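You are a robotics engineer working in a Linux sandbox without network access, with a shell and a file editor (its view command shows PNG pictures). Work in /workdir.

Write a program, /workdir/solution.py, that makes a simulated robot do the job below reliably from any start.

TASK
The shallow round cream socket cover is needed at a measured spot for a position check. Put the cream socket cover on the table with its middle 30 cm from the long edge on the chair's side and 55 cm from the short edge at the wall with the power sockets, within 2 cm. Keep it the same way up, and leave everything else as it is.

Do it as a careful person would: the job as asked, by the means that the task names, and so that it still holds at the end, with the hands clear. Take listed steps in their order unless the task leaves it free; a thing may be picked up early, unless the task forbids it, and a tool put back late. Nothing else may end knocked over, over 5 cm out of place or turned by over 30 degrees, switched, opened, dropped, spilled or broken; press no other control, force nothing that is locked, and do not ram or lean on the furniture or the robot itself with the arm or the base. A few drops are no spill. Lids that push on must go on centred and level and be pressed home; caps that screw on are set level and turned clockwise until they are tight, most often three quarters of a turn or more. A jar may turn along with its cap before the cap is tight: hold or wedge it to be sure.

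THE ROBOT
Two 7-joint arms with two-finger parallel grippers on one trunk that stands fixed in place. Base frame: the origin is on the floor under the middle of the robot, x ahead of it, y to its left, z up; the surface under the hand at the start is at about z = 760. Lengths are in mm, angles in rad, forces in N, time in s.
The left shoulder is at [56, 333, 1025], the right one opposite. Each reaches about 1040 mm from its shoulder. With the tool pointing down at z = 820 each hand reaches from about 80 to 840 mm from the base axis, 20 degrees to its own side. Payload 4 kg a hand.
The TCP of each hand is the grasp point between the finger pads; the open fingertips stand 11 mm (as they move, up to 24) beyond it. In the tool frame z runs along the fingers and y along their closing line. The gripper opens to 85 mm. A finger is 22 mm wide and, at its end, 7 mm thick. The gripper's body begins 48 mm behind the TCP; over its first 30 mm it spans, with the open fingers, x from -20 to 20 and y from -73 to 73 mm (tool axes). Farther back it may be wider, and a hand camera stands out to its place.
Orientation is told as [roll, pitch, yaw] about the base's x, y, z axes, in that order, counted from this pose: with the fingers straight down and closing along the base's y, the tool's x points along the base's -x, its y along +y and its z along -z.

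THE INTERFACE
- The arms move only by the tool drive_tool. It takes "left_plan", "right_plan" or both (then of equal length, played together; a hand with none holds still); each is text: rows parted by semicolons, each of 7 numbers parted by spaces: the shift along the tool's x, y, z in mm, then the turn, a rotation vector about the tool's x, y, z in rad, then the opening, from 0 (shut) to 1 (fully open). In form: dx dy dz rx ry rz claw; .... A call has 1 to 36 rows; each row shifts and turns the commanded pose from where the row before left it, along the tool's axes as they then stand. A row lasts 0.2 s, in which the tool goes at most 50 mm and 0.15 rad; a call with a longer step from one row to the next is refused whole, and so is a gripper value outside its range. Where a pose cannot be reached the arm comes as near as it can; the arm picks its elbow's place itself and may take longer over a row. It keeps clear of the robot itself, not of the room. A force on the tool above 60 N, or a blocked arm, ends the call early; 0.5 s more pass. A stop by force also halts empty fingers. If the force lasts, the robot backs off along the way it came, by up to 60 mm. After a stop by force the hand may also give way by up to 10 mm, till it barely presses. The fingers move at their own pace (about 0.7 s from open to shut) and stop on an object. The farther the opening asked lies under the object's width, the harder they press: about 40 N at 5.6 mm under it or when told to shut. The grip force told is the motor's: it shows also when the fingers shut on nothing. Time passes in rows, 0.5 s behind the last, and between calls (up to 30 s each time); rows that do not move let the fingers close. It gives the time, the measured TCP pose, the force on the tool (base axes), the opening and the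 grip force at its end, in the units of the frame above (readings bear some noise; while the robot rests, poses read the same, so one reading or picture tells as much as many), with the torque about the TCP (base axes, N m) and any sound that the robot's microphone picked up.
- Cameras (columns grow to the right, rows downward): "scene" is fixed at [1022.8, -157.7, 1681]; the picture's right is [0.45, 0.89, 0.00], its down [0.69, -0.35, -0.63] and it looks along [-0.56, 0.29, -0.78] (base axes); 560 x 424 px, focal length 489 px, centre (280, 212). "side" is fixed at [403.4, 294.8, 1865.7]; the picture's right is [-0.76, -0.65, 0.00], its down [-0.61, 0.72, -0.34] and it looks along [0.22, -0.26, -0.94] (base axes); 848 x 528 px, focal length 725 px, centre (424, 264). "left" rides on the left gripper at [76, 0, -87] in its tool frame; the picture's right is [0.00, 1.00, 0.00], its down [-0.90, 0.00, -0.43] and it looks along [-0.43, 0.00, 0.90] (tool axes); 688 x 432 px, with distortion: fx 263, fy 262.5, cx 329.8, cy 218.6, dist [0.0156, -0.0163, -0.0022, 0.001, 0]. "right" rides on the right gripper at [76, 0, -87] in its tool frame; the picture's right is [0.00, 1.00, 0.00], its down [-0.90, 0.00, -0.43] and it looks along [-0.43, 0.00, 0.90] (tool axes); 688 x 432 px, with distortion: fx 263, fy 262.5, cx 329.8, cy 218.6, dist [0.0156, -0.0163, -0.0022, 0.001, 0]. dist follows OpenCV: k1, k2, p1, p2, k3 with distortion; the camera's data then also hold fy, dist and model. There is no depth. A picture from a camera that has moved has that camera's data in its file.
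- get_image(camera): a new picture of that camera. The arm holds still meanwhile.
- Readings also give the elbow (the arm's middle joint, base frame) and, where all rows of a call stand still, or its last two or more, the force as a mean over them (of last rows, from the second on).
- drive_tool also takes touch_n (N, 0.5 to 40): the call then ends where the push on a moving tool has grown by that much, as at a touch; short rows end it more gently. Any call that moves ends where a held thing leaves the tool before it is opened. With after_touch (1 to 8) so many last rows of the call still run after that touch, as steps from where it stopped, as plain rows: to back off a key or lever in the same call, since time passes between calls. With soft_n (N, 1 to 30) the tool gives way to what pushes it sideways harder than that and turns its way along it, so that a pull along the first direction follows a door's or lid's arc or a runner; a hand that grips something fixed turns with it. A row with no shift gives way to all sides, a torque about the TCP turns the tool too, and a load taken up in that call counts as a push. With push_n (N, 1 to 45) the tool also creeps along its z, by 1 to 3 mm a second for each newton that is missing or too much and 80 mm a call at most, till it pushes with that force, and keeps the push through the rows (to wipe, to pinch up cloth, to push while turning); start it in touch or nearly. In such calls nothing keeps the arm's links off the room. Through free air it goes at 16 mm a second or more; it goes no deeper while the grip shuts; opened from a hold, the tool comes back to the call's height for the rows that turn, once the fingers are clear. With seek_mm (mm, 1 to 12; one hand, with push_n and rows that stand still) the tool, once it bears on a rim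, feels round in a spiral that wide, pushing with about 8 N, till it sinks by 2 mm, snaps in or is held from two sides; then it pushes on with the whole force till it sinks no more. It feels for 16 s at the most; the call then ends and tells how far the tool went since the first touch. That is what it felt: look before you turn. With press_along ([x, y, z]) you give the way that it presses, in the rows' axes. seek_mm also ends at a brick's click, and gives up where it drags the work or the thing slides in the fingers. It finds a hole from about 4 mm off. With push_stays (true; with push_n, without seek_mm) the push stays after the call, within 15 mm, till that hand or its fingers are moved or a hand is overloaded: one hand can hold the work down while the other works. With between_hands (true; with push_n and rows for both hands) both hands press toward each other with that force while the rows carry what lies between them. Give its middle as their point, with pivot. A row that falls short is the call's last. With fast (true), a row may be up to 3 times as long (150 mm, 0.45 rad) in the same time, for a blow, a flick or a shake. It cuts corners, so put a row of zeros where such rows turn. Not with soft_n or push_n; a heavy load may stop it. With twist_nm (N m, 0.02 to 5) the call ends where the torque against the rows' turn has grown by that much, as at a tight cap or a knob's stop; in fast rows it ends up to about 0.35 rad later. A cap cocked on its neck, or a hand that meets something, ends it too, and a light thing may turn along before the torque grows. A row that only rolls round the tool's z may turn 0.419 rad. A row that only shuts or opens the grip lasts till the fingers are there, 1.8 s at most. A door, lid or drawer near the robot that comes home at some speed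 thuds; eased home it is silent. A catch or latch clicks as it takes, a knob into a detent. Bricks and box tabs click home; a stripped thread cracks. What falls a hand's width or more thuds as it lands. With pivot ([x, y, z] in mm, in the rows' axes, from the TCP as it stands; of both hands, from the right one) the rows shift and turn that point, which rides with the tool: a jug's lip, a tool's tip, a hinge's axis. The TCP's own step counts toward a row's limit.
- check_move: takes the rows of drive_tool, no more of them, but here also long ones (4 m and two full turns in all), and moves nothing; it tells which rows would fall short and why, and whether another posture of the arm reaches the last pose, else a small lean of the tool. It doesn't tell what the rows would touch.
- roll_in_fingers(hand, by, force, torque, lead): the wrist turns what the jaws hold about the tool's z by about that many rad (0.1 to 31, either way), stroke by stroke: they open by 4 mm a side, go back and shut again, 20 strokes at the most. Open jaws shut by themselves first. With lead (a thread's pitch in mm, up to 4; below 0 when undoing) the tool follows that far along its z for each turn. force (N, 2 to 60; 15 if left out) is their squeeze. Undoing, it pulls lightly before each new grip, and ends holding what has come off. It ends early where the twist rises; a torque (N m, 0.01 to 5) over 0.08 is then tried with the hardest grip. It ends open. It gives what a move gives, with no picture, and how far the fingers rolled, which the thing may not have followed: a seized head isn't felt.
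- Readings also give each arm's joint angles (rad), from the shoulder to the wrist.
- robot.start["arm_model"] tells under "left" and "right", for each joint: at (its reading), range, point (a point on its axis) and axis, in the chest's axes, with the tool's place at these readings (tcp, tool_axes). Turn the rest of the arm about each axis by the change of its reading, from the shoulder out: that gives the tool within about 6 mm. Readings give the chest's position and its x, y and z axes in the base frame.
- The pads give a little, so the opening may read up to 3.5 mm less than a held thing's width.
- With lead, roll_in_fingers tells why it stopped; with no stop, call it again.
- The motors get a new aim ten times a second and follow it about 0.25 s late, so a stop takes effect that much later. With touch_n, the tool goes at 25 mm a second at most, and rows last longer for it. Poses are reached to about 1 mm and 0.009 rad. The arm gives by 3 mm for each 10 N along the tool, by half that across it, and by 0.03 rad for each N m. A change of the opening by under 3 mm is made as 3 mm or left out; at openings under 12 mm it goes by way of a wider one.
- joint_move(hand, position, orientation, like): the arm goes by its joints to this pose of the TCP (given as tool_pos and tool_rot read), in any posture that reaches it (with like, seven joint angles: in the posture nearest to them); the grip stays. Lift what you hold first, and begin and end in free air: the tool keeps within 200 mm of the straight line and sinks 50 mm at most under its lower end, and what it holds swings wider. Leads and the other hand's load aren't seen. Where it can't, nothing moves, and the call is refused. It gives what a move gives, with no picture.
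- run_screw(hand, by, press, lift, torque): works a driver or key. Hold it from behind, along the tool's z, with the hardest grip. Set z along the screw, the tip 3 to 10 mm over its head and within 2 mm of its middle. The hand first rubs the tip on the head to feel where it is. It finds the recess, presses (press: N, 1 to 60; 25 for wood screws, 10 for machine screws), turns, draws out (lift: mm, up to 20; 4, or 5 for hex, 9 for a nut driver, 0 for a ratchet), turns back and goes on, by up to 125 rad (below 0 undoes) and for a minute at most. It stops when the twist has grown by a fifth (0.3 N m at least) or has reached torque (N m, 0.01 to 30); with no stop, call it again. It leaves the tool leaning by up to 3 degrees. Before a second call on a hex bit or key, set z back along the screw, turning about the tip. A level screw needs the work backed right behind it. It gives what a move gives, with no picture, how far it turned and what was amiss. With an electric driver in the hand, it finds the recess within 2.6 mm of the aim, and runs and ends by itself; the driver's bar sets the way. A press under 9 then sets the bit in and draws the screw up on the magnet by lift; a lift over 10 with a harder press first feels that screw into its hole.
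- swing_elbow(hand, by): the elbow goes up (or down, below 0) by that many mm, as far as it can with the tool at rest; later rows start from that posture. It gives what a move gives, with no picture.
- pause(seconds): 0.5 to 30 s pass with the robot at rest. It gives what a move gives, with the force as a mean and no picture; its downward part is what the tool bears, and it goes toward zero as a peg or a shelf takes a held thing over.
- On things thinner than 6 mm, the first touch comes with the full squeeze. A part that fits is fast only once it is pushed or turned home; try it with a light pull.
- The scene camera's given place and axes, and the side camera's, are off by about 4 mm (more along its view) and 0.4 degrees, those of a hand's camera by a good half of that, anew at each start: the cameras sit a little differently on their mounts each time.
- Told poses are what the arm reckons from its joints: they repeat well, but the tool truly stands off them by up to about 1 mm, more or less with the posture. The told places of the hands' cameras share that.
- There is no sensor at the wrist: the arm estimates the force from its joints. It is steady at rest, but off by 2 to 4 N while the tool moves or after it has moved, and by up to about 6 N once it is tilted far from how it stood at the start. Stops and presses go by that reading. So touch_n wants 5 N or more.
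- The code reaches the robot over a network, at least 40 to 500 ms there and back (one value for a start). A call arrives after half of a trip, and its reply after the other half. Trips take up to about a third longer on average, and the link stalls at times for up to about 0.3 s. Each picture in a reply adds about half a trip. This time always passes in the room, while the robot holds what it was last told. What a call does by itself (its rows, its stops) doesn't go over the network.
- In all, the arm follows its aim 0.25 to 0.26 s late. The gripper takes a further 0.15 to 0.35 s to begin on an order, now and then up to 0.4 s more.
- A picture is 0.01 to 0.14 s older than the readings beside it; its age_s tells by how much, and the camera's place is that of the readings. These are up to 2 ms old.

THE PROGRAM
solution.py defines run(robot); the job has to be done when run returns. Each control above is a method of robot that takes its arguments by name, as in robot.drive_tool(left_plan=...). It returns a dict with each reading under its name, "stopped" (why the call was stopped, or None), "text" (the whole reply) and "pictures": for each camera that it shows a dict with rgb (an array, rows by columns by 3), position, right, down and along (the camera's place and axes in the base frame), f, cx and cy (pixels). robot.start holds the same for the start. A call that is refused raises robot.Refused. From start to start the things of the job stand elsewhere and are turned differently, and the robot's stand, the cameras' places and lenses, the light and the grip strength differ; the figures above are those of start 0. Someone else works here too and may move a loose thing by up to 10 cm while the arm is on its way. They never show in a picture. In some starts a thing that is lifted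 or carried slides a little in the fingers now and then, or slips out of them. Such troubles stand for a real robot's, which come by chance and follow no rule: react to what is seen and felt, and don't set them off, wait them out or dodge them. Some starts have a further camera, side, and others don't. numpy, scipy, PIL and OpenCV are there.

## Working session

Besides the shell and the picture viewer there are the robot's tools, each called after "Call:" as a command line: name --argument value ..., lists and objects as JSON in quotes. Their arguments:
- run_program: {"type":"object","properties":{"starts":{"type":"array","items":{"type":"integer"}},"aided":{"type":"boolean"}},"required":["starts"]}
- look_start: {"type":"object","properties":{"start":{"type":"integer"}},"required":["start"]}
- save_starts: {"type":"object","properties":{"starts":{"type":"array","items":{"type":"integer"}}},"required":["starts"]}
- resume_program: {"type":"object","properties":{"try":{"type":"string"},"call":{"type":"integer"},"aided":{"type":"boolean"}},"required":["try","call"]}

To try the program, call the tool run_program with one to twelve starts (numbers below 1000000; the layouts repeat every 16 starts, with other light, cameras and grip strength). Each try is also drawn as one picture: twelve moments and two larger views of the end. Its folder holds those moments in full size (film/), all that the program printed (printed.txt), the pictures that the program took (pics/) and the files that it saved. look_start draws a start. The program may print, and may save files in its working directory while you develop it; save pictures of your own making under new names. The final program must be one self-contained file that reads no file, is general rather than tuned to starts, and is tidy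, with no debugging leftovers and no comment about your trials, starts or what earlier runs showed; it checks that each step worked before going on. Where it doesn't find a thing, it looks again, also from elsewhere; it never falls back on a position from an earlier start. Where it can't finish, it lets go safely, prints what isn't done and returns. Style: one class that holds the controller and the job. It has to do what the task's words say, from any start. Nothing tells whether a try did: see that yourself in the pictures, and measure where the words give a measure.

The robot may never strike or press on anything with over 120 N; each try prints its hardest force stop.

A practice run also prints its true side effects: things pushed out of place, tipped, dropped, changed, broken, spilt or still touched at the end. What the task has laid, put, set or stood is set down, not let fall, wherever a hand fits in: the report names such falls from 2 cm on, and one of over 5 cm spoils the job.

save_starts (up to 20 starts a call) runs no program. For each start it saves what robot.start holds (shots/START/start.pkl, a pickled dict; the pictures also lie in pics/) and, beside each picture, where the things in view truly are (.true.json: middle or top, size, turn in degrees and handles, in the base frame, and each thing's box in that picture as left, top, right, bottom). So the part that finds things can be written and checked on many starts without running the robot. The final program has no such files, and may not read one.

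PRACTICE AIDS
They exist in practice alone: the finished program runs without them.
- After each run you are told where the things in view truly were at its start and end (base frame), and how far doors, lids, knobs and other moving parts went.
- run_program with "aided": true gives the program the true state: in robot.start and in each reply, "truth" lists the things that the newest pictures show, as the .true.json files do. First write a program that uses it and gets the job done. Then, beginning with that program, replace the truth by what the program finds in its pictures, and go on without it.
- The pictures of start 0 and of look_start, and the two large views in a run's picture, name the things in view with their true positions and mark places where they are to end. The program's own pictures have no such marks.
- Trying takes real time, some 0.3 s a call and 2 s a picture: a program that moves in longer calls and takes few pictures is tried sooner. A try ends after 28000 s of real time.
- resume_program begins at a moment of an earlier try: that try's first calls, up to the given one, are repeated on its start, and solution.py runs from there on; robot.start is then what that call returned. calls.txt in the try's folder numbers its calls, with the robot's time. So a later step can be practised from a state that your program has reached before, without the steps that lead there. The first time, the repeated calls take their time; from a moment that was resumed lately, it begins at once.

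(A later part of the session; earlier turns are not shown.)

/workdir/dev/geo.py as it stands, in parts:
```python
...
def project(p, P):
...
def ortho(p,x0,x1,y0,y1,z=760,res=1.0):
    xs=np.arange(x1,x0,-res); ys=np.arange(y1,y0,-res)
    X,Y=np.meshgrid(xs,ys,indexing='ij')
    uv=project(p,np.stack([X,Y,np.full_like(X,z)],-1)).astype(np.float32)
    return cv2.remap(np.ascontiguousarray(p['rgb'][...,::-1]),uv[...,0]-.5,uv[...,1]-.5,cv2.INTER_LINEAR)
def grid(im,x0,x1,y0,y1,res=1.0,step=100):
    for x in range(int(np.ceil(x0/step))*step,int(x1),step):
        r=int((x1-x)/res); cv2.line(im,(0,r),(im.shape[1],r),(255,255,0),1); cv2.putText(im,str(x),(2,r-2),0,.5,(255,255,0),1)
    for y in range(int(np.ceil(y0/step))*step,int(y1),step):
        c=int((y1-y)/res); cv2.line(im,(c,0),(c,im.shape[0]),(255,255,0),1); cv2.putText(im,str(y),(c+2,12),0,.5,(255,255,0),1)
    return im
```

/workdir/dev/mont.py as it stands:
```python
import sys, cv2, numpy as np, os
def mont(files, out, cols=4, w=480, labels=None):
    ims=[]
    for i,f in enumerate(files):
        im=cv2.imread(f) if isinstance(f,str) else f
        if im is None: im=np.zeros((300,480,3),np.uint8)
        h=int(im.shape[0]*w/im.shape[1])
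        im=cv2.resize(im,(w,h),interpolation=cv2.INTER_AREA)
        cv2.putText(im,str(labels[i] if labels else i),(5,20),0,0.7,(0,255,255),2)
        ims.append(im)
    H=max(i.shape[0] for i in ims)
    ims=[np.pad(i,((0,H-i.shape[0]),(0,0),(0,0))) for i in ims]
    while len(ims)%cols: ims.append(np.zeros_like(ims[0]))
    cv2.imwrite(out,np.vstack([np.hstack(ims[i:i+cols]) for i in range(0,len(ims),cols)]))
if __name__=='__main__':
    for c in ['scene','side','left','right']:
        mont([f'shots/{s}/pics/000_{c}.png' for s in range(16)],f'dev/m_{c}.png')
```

View /workdir/dev/o.png

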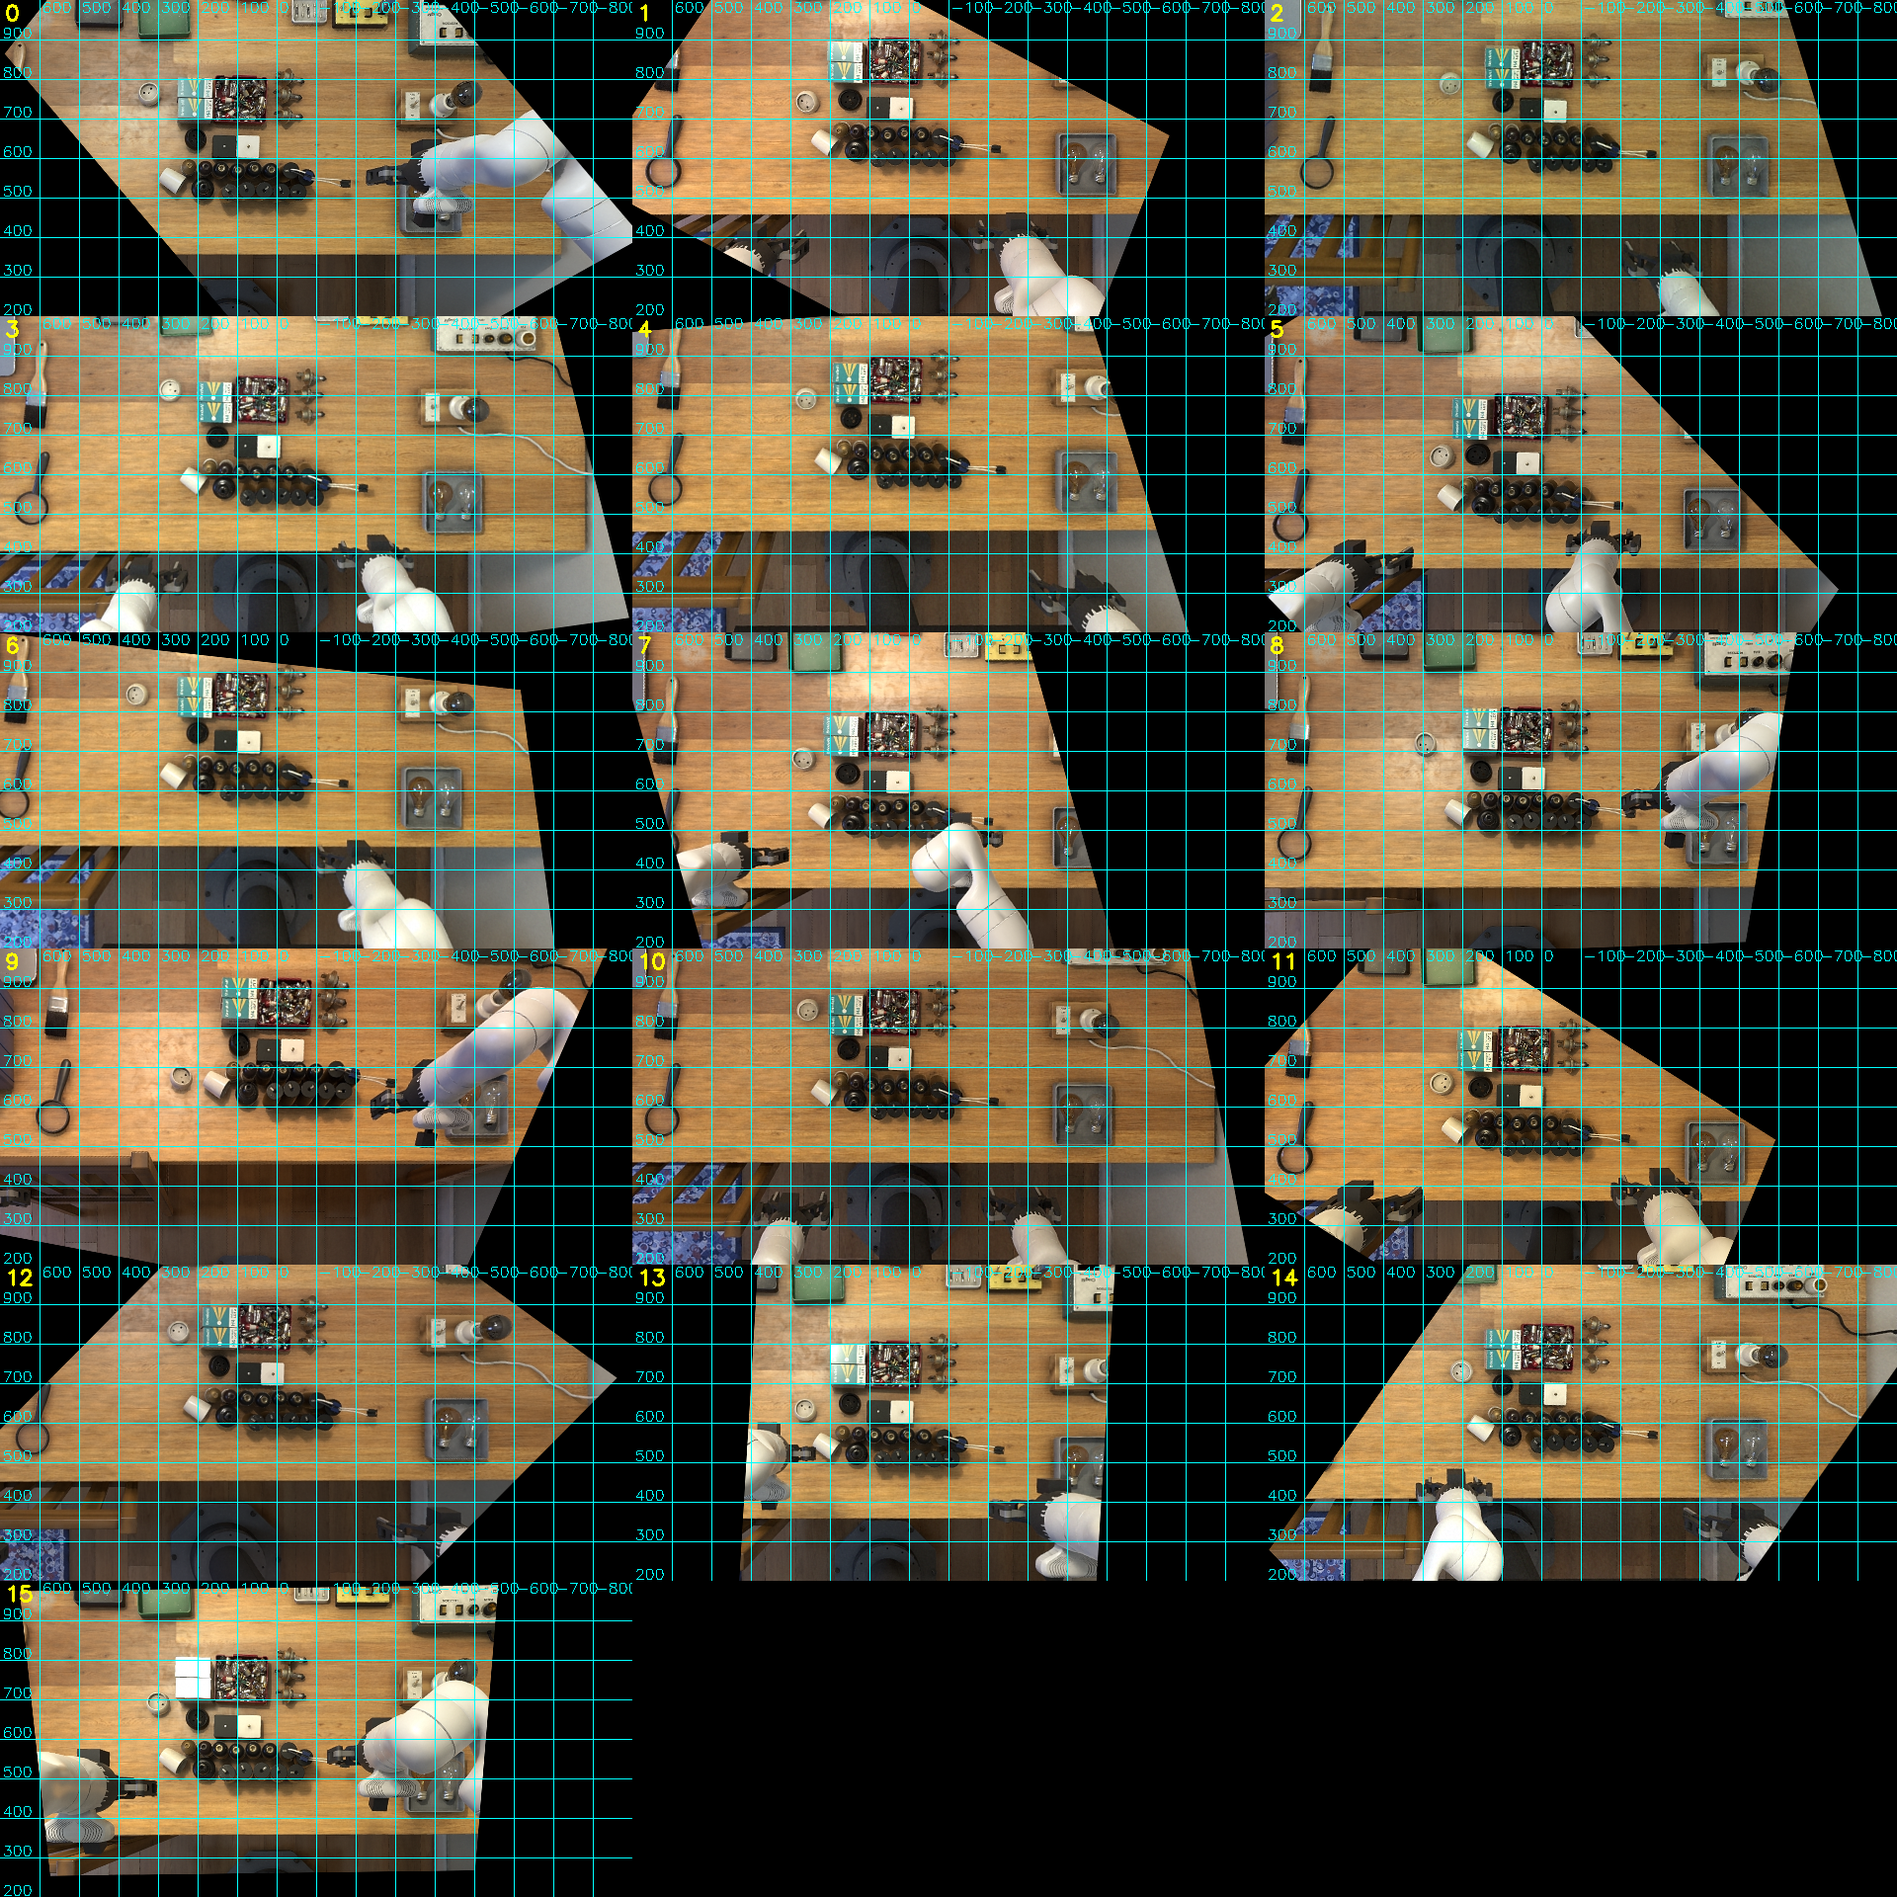

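View /workdir/dev/c.png

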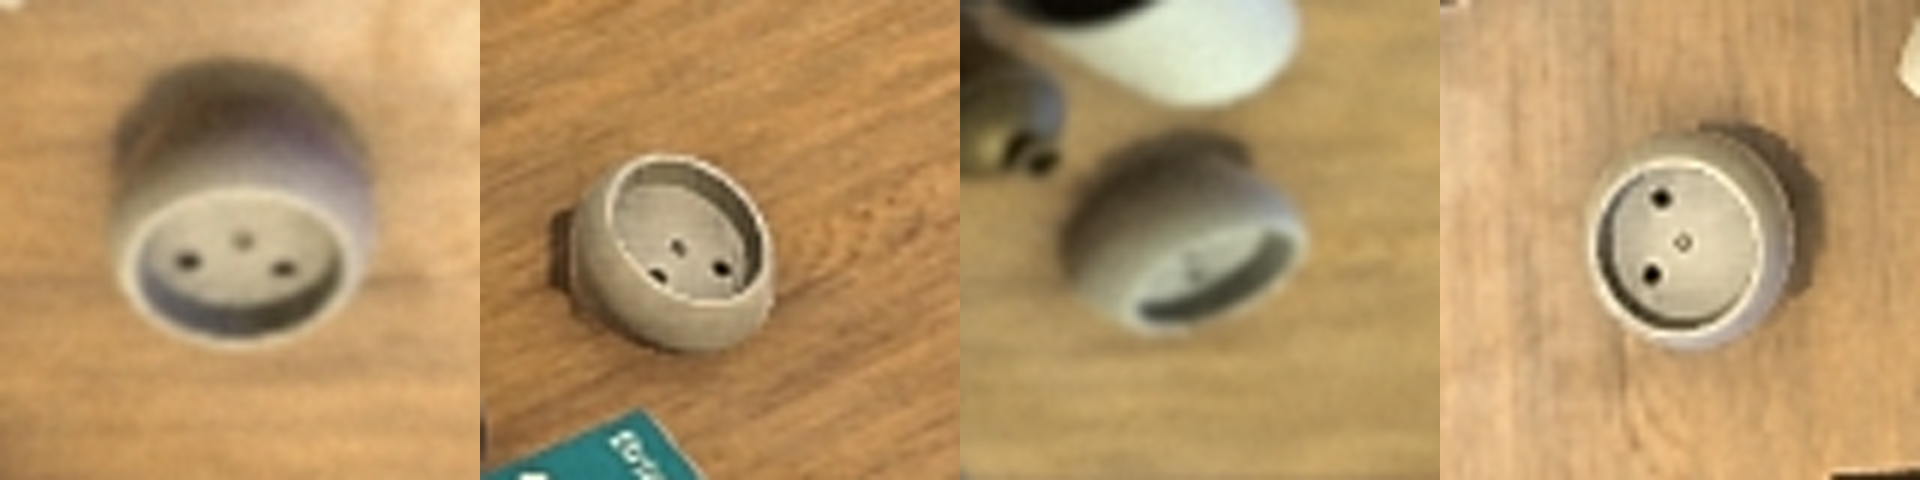

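```bash
cd /workdir/dev; cat >> geo.py <<'E'
def ray(p,u,v):
    x=(u-p['cx'])/p['f']; y=(v-p['cy'])/p.get('fy',p['f'])
    if 'dist' in p:
        K=np.array([[p['f'],0,p['cx']],[0,p['fy'],p['cy']],[0,0,1]])
        x,y=cv2.undistortPoints(np.array([[[u,v]]],float),K,np.array(p['dist']))[0,0]
    d=np.asarray(p['along'])+x*np.asarray(p['right'])+y*np.asarray(p['down']); return d/np.linalg.norm(d)
def tri(obs):
    A=np.zeros((3,3));b=np.zeros(3)
    for p,u,v in obs:
        d=ray(p,u,v); M=np.eye(3)-np.outer(d,d); A+=M; b+=M@np.asarray(p['position'])
    return np.linalg.solve(A,b)
E
python3 -c "
from geo import *
d=pickle.load(open('../shots/0/start.pkl','rb'))['pictures']
print(tri([(d['scene'],364,100),(d['left'],100,238)]), tri([(d['scene'],498,56),(d['left'],640,236)]))
print(tri([(d['scene'],216,282),(d['side'],513,302),(d['right'],455,166)]))
print(tri([(d['side'],549,46),(d['right'],130,340)]))
"
```

```text
[309.37089737 419.56146817 980.57232897] [307.69109602 824.46120223 977.23555761]
[507.25809194 -37.87280487 821.5754316 ]
[ 732.66934142 -424.45617721  851.40160084]
```

```bash
cd /workdir; cat > solution.py <<'E'
import pickle
import numpy as np
from scipy.spatial.transform import Rotation as Rot
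DOWN=np.diag([-1.,1.,-1.])
def attitude(az,lean):
    return (Rot.from_euler('z',az)*Rot.from_euler('y',-lean)*Rot.from_euler('z',np.pi)).as_matrix()@DOWN
class J:
    def __init__(s,r): s.r=r; s.st=r.start; s.log=[]
    def pose(s,h):
        return np.array(s.st[h+'_tool_pos']), Rot.from_euler('xyz',s.st[h+'_tool_rot']).as_matrix()@DOWN
    def rows(s,h,way,claw=1):
        p,R=s.pose(h); out=[]
        for q,Q in way:
            q=np.array(q,float); Q=R if Q is None else Q
            rv=Rot.from_matrix(R.T@Q).as_rotvec()
            n=int(max(np.linalg.norm(q-p)/45,np.linalg.norm(rv)/.14))+1
            step=(q-p)/n
            for i in range(n):
                out.append([*(R.T@step),*(rv/n),claw]); R=R@Rot.from_rotvec(rv/n).as_matrix()
            p=q
        return out
    def go(s,h,way,claw=1):
        rows=s.rows(h,way,claw)
        for i in range(0,len(rows),36):
            t=';'.join(' '.join(f'{v:.4f}' for v in r) for r in rows[i:i+36])
            s.st=s.r.drive_tool(**{h+'_plan':t})
        print(h,way[-1][0],'->',s.st[h+'_tool_pos'],s.st[h+'_tool_rot'],s.st[h+'_joint angles'],s.st[h+'_elbow'],s.st['stopped'],list(s.st['pictures']))
    def look(s,h):
        r=s.r.get_image(camera=h)
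        s.log.append((h,r['pictures'][h],r.get('truth'),s.pose(h)))
        return r
def run(robot):
    j=J(robot)
    print(robot.start.get('truth'))
    for h in ('left','right'):
        p,R=j.pose(h)
        j.go(h,[((p[0],p[1],1080),None)])
        if h=='left': print(j.st['text'])
        m=robot.start['arm_model'][h]
        sg=np.sign(np.dot(m['axis'][6],m['tool_axes'][2]))
        turn=-np.sign(j.st[h+'_joint angles'][6])*sg*np.pi
        side=1 if h=='left' else -1
        q=(520,side*300,1080)
        j.go(h,[(q,R@Rot.from_rotvec([0,0,turn/2]).as_matrix()),(q,attitude(0,0))])
    L=np.radians(25)
    for h,poses in (('left',[((680,330,1050),0,L),((700,280,930),0,L),((560,150,1000),0,L),((680,50,1000),-.3,L),((500,0,1000),-.5,L),((550,380,1060),0,L)]),
                    ('right',[((680,-250,1050),0,L),((500,-300,1000),0,L),((620,-560,1050),-.3,L),((680,-100,1000),.3,L)])):
        for q,az,le in poses:
            j.go(h,[(q,attitude(az,le))]); r=j.look(h)
    print(r['text'])
    t=';'.join(' '.join(f'{v:.4f}' for v in r) for r in j.rows('right',[((900,-100,1000),None)]))
    print(robot.check_move(right_plan=t))
    pickle.dump(j.log,open('log.pkl','wb'))
E
```

```text
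(no output)
```

Call:
run_program --starts '[0]' --aided true

```text
start 0: the program ran to its end; ended at 39 s after 25 calls; force stops 0; side effects: none; picture: runs/003_start0/film.png
truly, at the start (base frame, mm): 
truly, at the end (base frame, mm): socket cover middle [762.0, 316.0, 775.0], turned 150.0 degrees; oak table top [818.0, 120.0, 760.0], turned 0.0 degrees; blue connector middle [547.0, -57.0, 836.0], turned to -0.0 degrees (shut -70.0, open 70.0); blue connector lead first wire bend middle [560.0, -26.0, 828.0], turned to -0.0 degrees (shut -70.0, open 70.0); black connector lead first wire bend middle [543.0, -72.0, 826.0], turned to -0.0 degrees (shut -70.0, open 70.0); black connector lead second wire bend middle [539.0, -105.0, 824.0], turned to -0.0 degrees (shut -70.0, open 70.0); headlamp bulb middle [705.0, -33.0, 775.0], turned -17.0 degrees; black connector middle [532.0, -152.0, 817.0], turned to -0.0 degrees (shut -70.0, open 70.0); smoked headlamp bulb middle [755.0, -31.0, 775.0], turned -22.0 degrees; long-lead lamp holder middle [545.0, -61.0, 793.0], turned 15.0 degrees; short-lead lamp holder middle [561.0, -23.0, 793.0], turned 92.0 degrees; side light bulb middle [726.0, 33.0, 792.0], turned 61.0 degrees; domed lamp holder cap middle [565.0, 21.0, 806.0], turned 70.0 degrees; amber globe bulb middle [716.0, 53.0, 795.0], turned 23.0 degrees; headlamp bulb middle [798.0, -37.0, 776.0], turned -16.0 degrees; pear bulb middle [729.0, 39.0, 779.0], turned -102.0 degrees
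truly, parts that move: black connector turns from -70 (shut) to 70 (open) degrees: -0 at the start, -0 to -0 on the way, -0 at the end; black connector lead second wire bend turns from -70 (shut) to 70 (open) degrees: -0 at the start, -0 to -0 on the way, -0 at the end; blue connector turns from -70 (shut) to 70 (open) degrees: -0 at the start, -0 to -0 on the way, -0 at the end; black connector lead first wire bend turns from -70 (shut) to 70 (open) degrees: -0 at the start, -0 to -0 on the way, -0 at the end; blue connector lead first wire bend turns from -70 (shut) to 70 (open) degrees: -0 at the start, -0 to -0 on the way, -0 at the end; lot one bulb carton flap turns from 0 (shut) to 170 (open) degrees: 0 at the start, 0 to 0 on the way, 0 at the end; lot two bulb carton flap turns from 0 (shut) to 170 (open) degrees: 0 at the start, 0 to 0 on the way, 0 at the end; test lamp switch turns from -22 (shut) to 22 (open) degrees: -22 at the start, -22 to -22 on the way, -22 at the end
, 316.0, 775.0], 'size': [57.0, 57.0, 30.0], 'yaw': 150.0, 'tilt': 0, 'foot_top_z': [760.0, 790.0]}, {'name': 'oak table', 'top': [818.0, 120.0, 760.0], 'size': [900.0, 1680.0], 'yaw': 0.0}, {'name': 'blue connector', 'centre': [547.0, -57.0, 836.0], 'moves': 'turns', 'axis': [-0.91, 0.42, 0.0], 'pivot': [558.0, -33.0, 833.0], 'now': -0.0, 'shut_open': [-70.0, 70.0]}, {'name': 'blue connector lead first wire bend', 'centre': [560.0, -26.0, 828.0], 'moves': 'turns', 'axis': [0.0, 0.0, 1.0], 'pivot': [561.0, -23.0, 820.0], 'now': -0.0, 'shut_open': [-70.0, 70.0]}, {'name': 'black connector lead first wire bend', 'centre': [543.0, -72.0, 826.0], 'moves': 'turns', 'axis': [0.0, 0.0, 1.0], 'pivot': [545.0, -61.0, 820.0], 'now': -0.0, 'shut_open': [-70.0, 70.0]}, {'name': 'black connector lead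 second wire bend', 'centre': [539.0, -105.0, 824.0], 'moves': 'turns', 'axis': [-0.99, 0.11, 0.0], 'pivot': [540.0, -88.0, 827.0], 'now': -0.0, 'shut_open': [-70.0, 70.0]}, {'name': 'headlamp bulb', 'centre': [705.0, -33.0, 775.0], 'size': [45.0, 45.0, 80.0], 'yaw': -17.0, 'tilt': 108, 'foot_top_z': [733.0, 818.0]}, {'name': 'black connector', 'centre': [532.0, -152.0, 817.0], 'moves': 'turns', 'axis': [-0.03, -0.19, 0.98], 'pivot': [537.0, -121.0, 822.0], 'now': -0.0, 'shut_open': [-70.0, 70.0]}, {'name': 'smoked headlamp bulb', 'centre': [755.0, -31.0, 775.0], 'size': [45.0, 45.0, 80.0], 'yaw': -22.0, 'tilt': 108, 'foot_top_z': [733.0, 818.0]}, {'name': 'long-lead lamp holder', 'centre': [545.0, -61.0, 793.0], 'size': [40.0, 40.0, 65.0], 'yaw': 15.0, 'tilt': 180, 'foot_top_z': [760.0, 825.0]}, {'name': 'short-lead lamp holder', 'centre': [561.0, -23.0, 793.0], 'size': [40.0, 40.0, 65.0], 'yaw': 92.0, 'tilt': 180, 'foot_top_z': [760.0, 825.0]}, {'name': 'side light bulb', 'centre': [726.0, 33.0, 792.0], 'size': [11.0, 11.0, 24.0], 'yaw': 61.0, 'tilt': 105, 'foot_top_z': [782.0, 803.0]}, {'name': 'domed lamp holder cap', 'centre': [565.0, 21.0, 806.0], 'size': [38.0, 38.0, 22.0], 'yaw': 70.0, 'tilt': 0, 'foot_top_z': [795.0, 817.0]}, {'name': 'amber globe bulb', 'centre': [716.0, 53.0, 795.0], 'size': [18.0, 18.0, 33.0], 'yaw': 23.0, 'tilt': 48, 'foot_top_z': [776.0, 813.0]}, {'name': 'headlamp bulb', 'centre': [798.0, -37.0, 776.0], 'size': [45.0, 45.0, 80.0], 'yaw': -16.0, 'tilt': 108, 'foot_top_z': [735.0, 816.0]}, {'name': 'pear bulb', 'centre': [729.0, 39.0, 779.0], 'size': [26.0, 24.0, 47.0], 'yaw': -102.0, 'tilt': 92, 'foot_top_z': [763.0, 796.0]}], 'pictures': {}}
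```

```bash
cd /workdir/runs/003_start0; ls . pics film; cut -c1-900 printed.txt; cat calls.txt | cut -c1-150
```

```text
.:
calls.txt
film
film.png
log.pkl
pics
printed.txt
solution.py

film:
00_0s.png
01_7s.png
02_7s.png
03_13s.png
04_13s.png
05_20s.png
06_20s.png
07_27s.png
08_27s.png
09_34s.png
10_34s.png
11_39s.png

pics:
000_left.json
000_left.png
000_right.json
000_right.png
000_scene.json
000_scene.png
000_side.json
000_side.png
008_left.json
008_left.png
010_left.json
010_left.png
013_left.json
013_left.png
015_left.json
015_left.png
017_left.json
017_left.png
020_left.json
020_left.png
022_right.json
022_right.png
024_right.json
024_right.png
027_right.json
027_right.png
029_right.json
029_right.png
[]
left (np.float64(286.6), np.float64(592.7), 1080) -> [286.7, 592.2, 1080.4] [0.0, -0.002, 0.002] [-0.941, 0.091, -0.087, 1.653, 0.007, 1.398, -2.29] [78.0, 363.1, 1443.9] None []
clock: 0.9
left_tool_pos: [286.7, 592.2, 1080.4]
left_tool_rot: [0.0, -0.002, 0.002]
left_wrist_force: [-0.1, -0.8, 2.1]
left_torque: [0.12, -0.07, 0.12]
left_gripper_width: 85.2
left_grip_force: 0.0
left_joint angles: [-0.941, 0.091, -0.087, 1.653, 0.007, 1.398, -2.29]
left_elbow: [78.0, 363.1, 1443.9]
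right_tool_pos: [515.4, -171.4, 1007.6]
right_tool_rot: [0.0, 0.0, 0.0]
right_wrist_force: [-0.2, -0.1, 0.3]
right_torque: [0.01, -0.02, 0.0]
right_gripper_width: 85.2
right_grip_force: 0.1
right_joint angles: [-0.087, 0.538, -0.7, 1.391, 0.346, 1.337, 2.519]
right_elbow: [271.1, -355.0, 1387.9]
left joints allow a turn about the tool's z of: [5.411, -0.698]
chest position: [-0.1, 0.1, 1024.7]
chest axes: [[1.0, 0.0, 0.0], [0.0, 1.0, 0.0], [0.0, 0.0, 1.0]]
left (520, 300, 1080) -> [519.5, 300.3, 1079.4] [0.002, -0.002, 3.135] [-0.49, 0.511, -0.955, 1.285, 0.408, 1.546, -0.403] [234.1, 432.1, 1394.0] None []
right (np.float64(515.4), np.float64(-171.4), 1080) -> [515.0, -171.8, 1080.3] [0.0, 0.0, 0.0] [-0.073, 0.499, -0.716, 1.208, 0.319, 1.545, 2.553] [257.0, -351.1, 1396.0] None []
right (520, -300, 1080) -> [520.6, -299.7, 1080.1] [0.0, -0.002, 3.136] [0.037, 0.363, -0.04, 1.299, 0.014, 1.482, -0.08] [210.0, -329.9, 1417.9] None []
left (680, 330, 1050) -> [680.7, 329.9, 1049.3] [0.0, 0.43, 3.142] [-0.487, 0.6, -0.873, 1.323, 0.627, 1.023, -0.422] [263.0, 446.2, 1375.0] None []
left (700, 280, 930) -> [700.8, 280.8, 930.7] [-0.004, 0.438, -3.141] [-0.311, 0.728, -0.717, 1.473, 0.805, 0.764, -0.677] [320.8, 421.0, 1341.9] None []
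left (560, 150, 1000) -> [558.7, 150.1, 999.6] [0.002, 0.441, 3.138] [-0.101, 0.419, -0.773, 1.721, 0.723, 0.845, -0.988] [224.8, 354.0, 1411.0] None []
left (680, 50, 1000) -> [680.2, 50.1, 999.7] [0.002, 0.433, 2.845] [0.065, 0.766, -0.815, 1.187, 0.784, 1.03, -0.609] [347.8, 319.0, 1331.0] None []
left (500, 0, 1000) -> [500.1, 1.0, 1000.1] [-0.003, 0.443, 2.641] [0.058, 0.497, -0.934, 1.682, 0.764, 0.838, -0.784] [256.9, 326.9, 1396.9] None []
left (550, 380, 1060) -> [551.0, 379.5, 1060.0] [0.003, 0.429, 3.14] [-0.983, 0.332, -1.108, 1.705, 0.403, 0.876, -0.232] [125.9, 443.9, 1424.9] None []
right (680, -250, 1050) -> [680.7, -249.5, 1050.3] [0.004, 0.431, -3.142] [0.148, 0.471, -0.021, 1.318, 0.103, 0.929, -0.209] [250.0, -306.9, 1399.9] None []
right (500, -300, 1000) -> [499.3, -300.0, 998.4] [-0.007, 0.445, 3.138] [0.058, 0.096, -0.031, 2.028, 0.065, 0.574, -0.138] [101.0, -333.0, 1444.0] None []
right (620, -560, 1050) -> [622.4, -560.3, 1050.6] [-0.002, 0.433, 2.848] [-0.337, 0.424, 0.126, 1.395, -0.147, 0.902, 0.215] [222.0, -392.9, 1408.0] None []
right (680, -100, 1000) -> [681.5, -99.8, 996.9] [0.009, 0.429, -2.845] [0.36, 0.593, -0.023, 1.286, 0.073, 0.834, -0.117] [282.0, -253.0, 1373.9] None []
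taken
{'stopped': None, 'text': 'right hand would fall short: row 4, 5 (row 4: joint 4 at its end (1 is at the shoulder); short by 8.0 mm and 0.0 rad; no clear posture reaches the last pose from here; it does with the tool turned by [0.157, -0.506, 0.0] rad about the base axes)', 'right hand would fall short': 'row 4, 5 (row 4: joint 4 at its end (1 is at the shoulder); short by 8.0 mm and 0.0 rad; no clear posture reaches the last pose from here; it does with the tool turned by [0.157, -0.506, 0.0] rad about the base axes)', 'truth': [{'name': 'socket cover', 'centre': [762.0, 316.0, 775.0], 'size': [57.0, 57.0, 30.0], 'yaw': 150.0, 'tilt': 0, 'foot_top_z': [760.0, 790.0]}, {'name': 'oak table', 'top': [818.0, 120.0, 760.0], 'size': [900.0, 1680.0], 'yaw': 0.0}, {'name': 'blue connector', 'centre': [547.0, -57.0, 836.0], 'moves': 'turns', 'axis': [-0.91, 0.42, 0.0], 'pivot': [558.0, -33.0, 83
1 0.9 s drive_tool
2 6.5 s drive_tool
3 7.9 s drive_tool
4 13.5 s drive_tool
5 15.2 s drive_tool
6 15.5 s get_image
7 17.1 s drive_tool
8 17.4 s get_image
9 19.6 s drive_tool
10 19.9 s get_image
11 21.7 s drive_tool
12 22.0 s get_image
13 24.1 s drive_tool
14 24.5 s get_image
15 27.2 s drive_tool
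16 27.5 s get_image
17 29.3 s drive_tool
18 29.6 s get_image
19 31.7 s drive_tool
20 32.0 s get_image
21 34.4 s drive_tool
22 34.7 s get_image
23 37.9 s drive_tool
24 38.2 s get_image
25 38.6 s check_move
```

View /workdir/runs/003_start0/film.png

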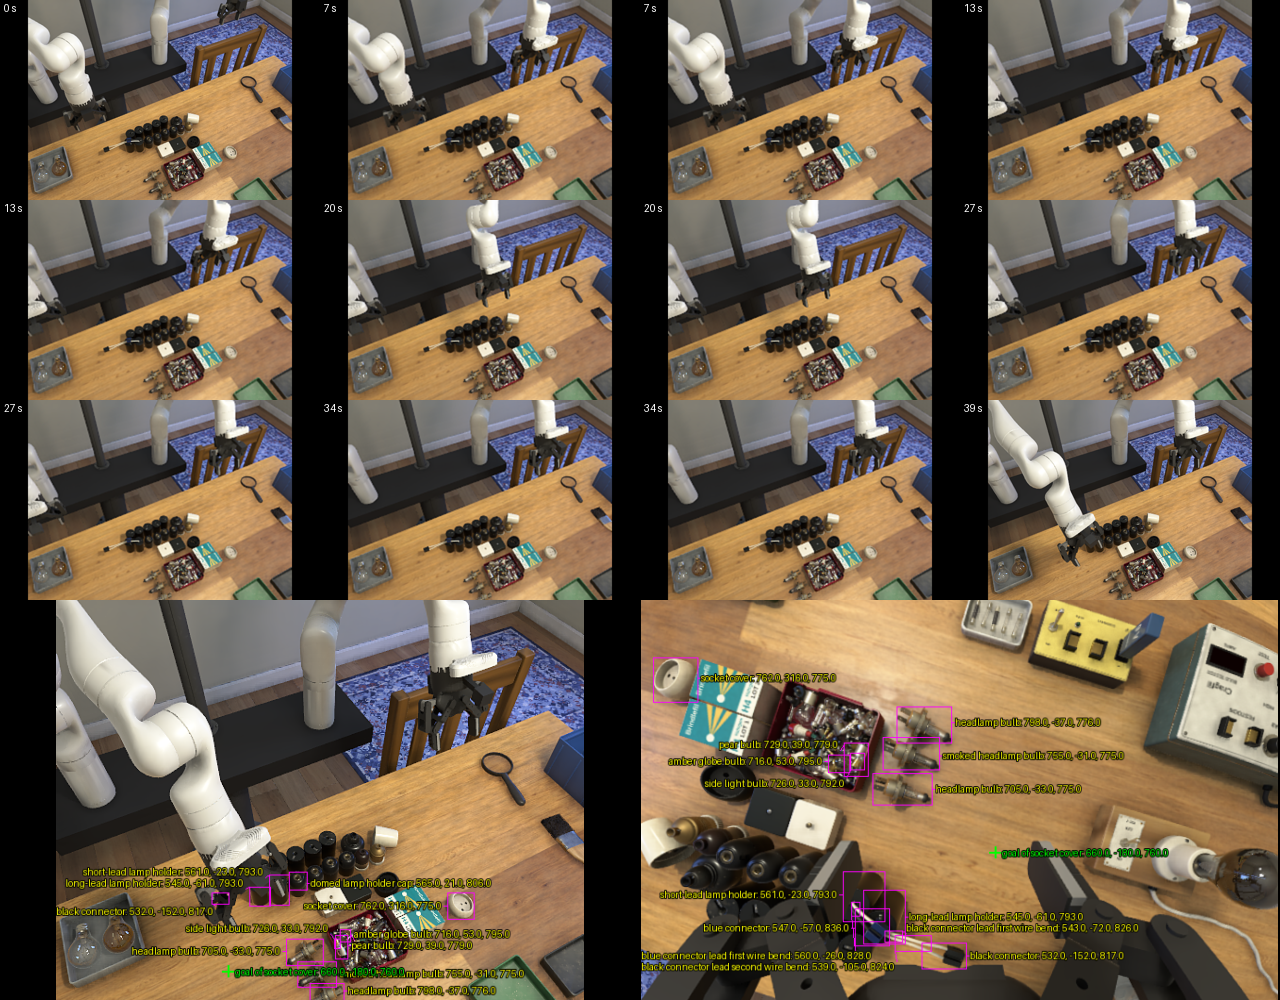

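```bash
cd /workdir/dev; python3 -c "
from geo import *
from mont import mont
im=cv2.imread('../runs/003_start0/film.png')
cv2.imwrite('c.png',cv2.resize(im[830:880,970:1230],None,fx=6,fy=6,interpolation=cv2.INTER_CUBIC))
log=pickle.load(open('../runs/003_start0/log.pkl','rb'))
mont([l[1]['rgb'][...,::-1] for l in log],'o.png',cols=3,w=660)
"
```

```text
(no output)
```

View /workdir/dev/c.png

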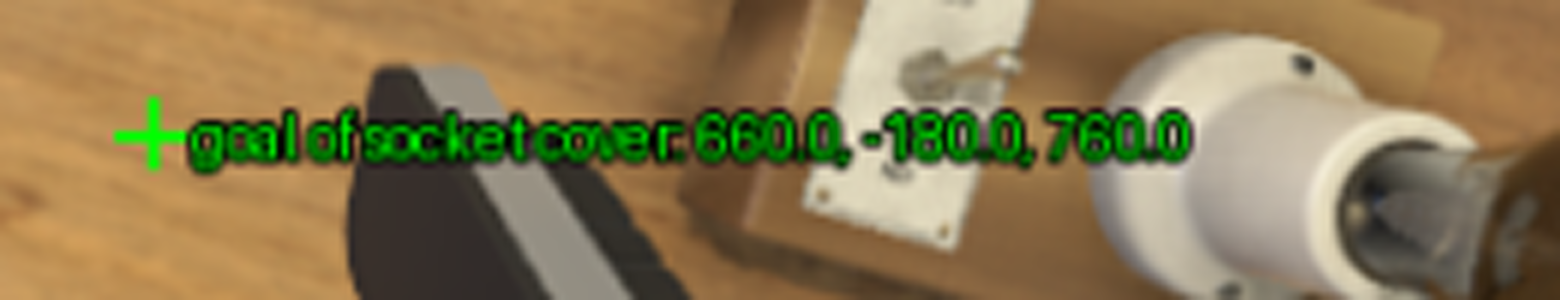

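View /workdir/dev/o.png

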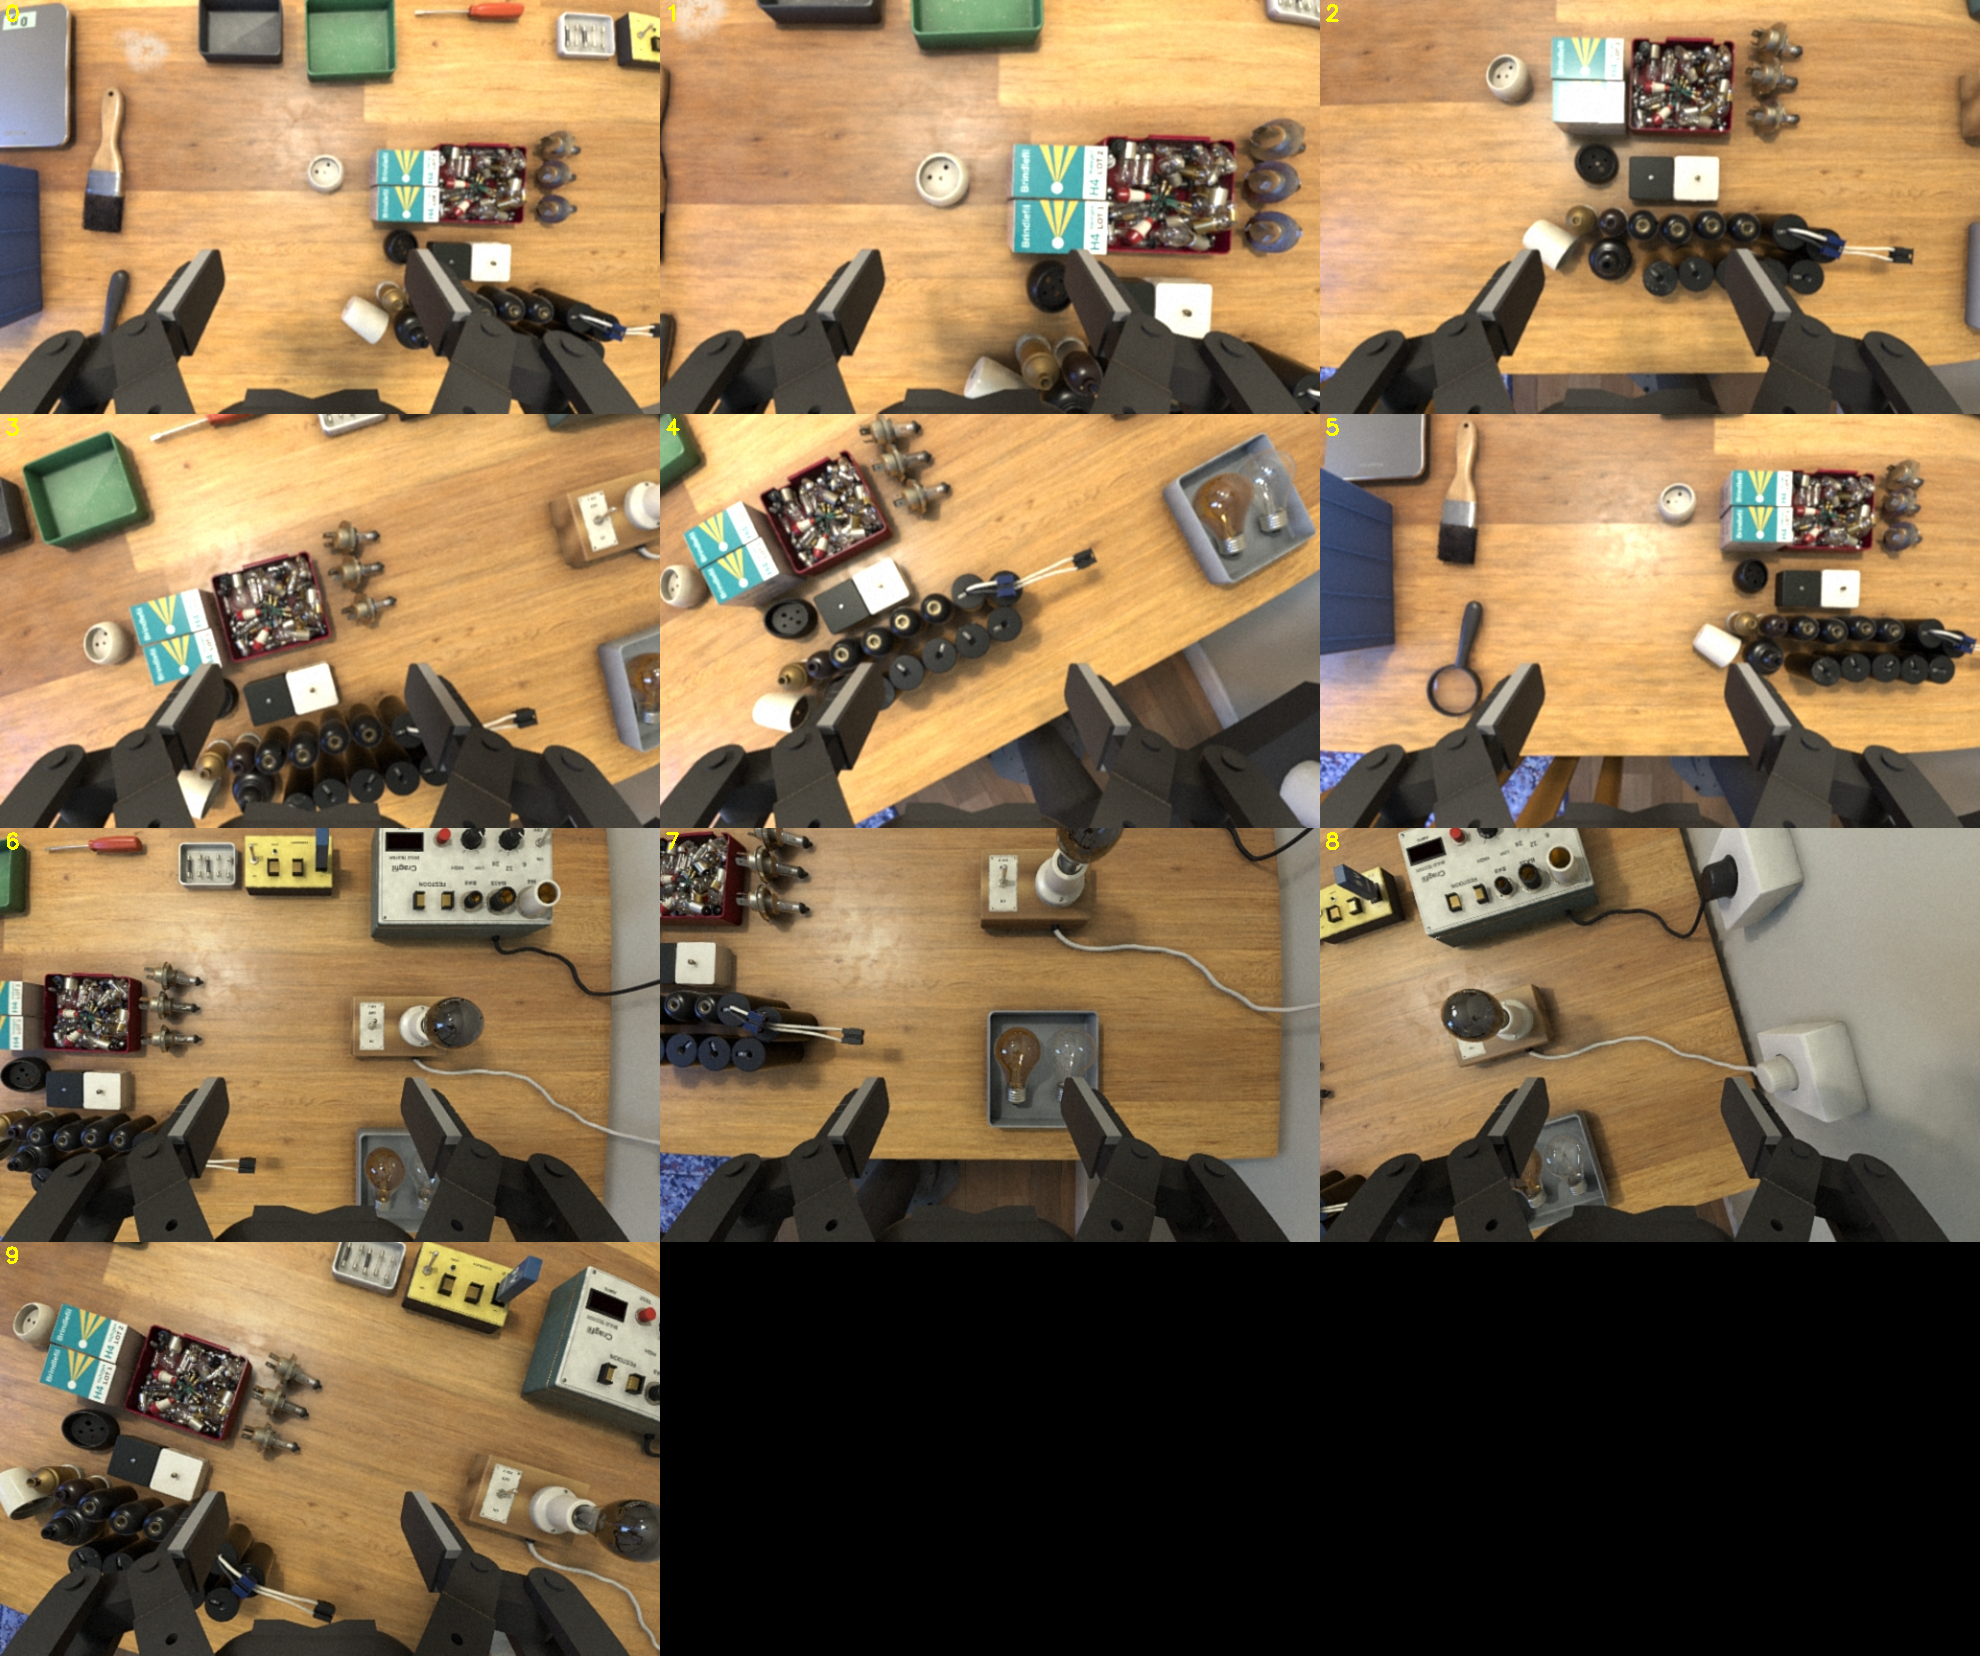

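```bash
cd /workdir/dev; python3 -c "
from geo import *
from mont import mont
log=pickle.load(open('../runs/003_start0/log.pkl','rb'))
b=(300,900,-800,-500)
ims=[grid(ortho(log[i][1],*b,res=.6),*b,res=.6,step=50) for i in (6,7,8)]
cv2.imwrite('o.png',np.hstack(ims))
for i in (2,4,5,7):
    p=log[i][1]
    for y in (-300,0,150,350):
        xs=np.arange(340,382,2.); uv=project(p,np.stack([xs,0*xs+y,0*xs+760],1))
        if uv.min()>0 and uv[:,0].max()<687 and uv[:,1].max()<431:
            print(i,y,[int(cv2.getRectSubPix(p['rgb'],(1,1),(u-.5,v-.5))[0,0,0]) for u,v in uv])
"
```

```text
2 -300 [126, 125, 127, 127, 128, 128, 126, 125, 128, 142, 173, 205, 218, 226, 231, 232, 224, 212, 205, 204, 215]
2 0 [90, 88, 89, 92, 87, 85, 85, 86, 85, 106, 160, 189, 189, 183, 185, 186, 176, 174, 177, 183, 184]
2 150 [117, 108, 94, 85, 79, 81, 79, 79, 81, 99, 145, 178, 182, 184, 184, 184, 186, 183, 189, 191, 193]
2 350 [74, 75, 72, 73, 74, 74, 76, 75, 69, 72, 74, 72, 73, 70, 73, 70, 70, 68, 68, 70, 74]
4 -300 [106, 104, 101, 103, 105, 103, 103, 104, 104, 117, 173, 217, 232, 237, 246, 249, 242, 226, 219, 217, 226]
4 0 [38, 40, 36, 38, 34, 37, 37, 42, 45, 98, 197, 252, 255, 254, 254, 252, 247, 241, 249, 255, 250]
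4 150 [116, 117, 115, 115, 116, 116, 116, 114, 113, 140, 197, 234, 244, 247, 243, 244, 248, 250, 250, 251, 249]
5 0 [23, 25, 33, 46, 60, 69, 74, 77, 76, 76, 74, 76, 77, 79, 78, 86, 130, 190, 226, 237, 241]
5 150 [74, 73, 70, 74, 75, 71, 66, 58, 50, 41, 36, 34, 34, 34, 33, 34, 30, 31, 34, 35, 37]
5 350 [97, 97, 96, 94, 93, 94, 95, 94, 97, 125, 192, 238, 245, 244, 247, 247, 248, 245, 243, 249, 253]
7 -300 [56, 54, 53, 49, 51, 47, 49, 47, 49, 50, 92, 151, 164, 163, 172, 177, 178, 162, 154, 155, 161]
7 0 [11, 15, 16, 20, 24, 28, 28, 23, 50, 68, 107, 170, 185, 186, 180, 185, 179, 174, 174, 183, 186]
7 150 [65, 64, 74, 103, 107, 105, 84, 57, 47, 53, 95, 146, 165, 165, 169, 166, 169, 163, 170, 174, 179]
```

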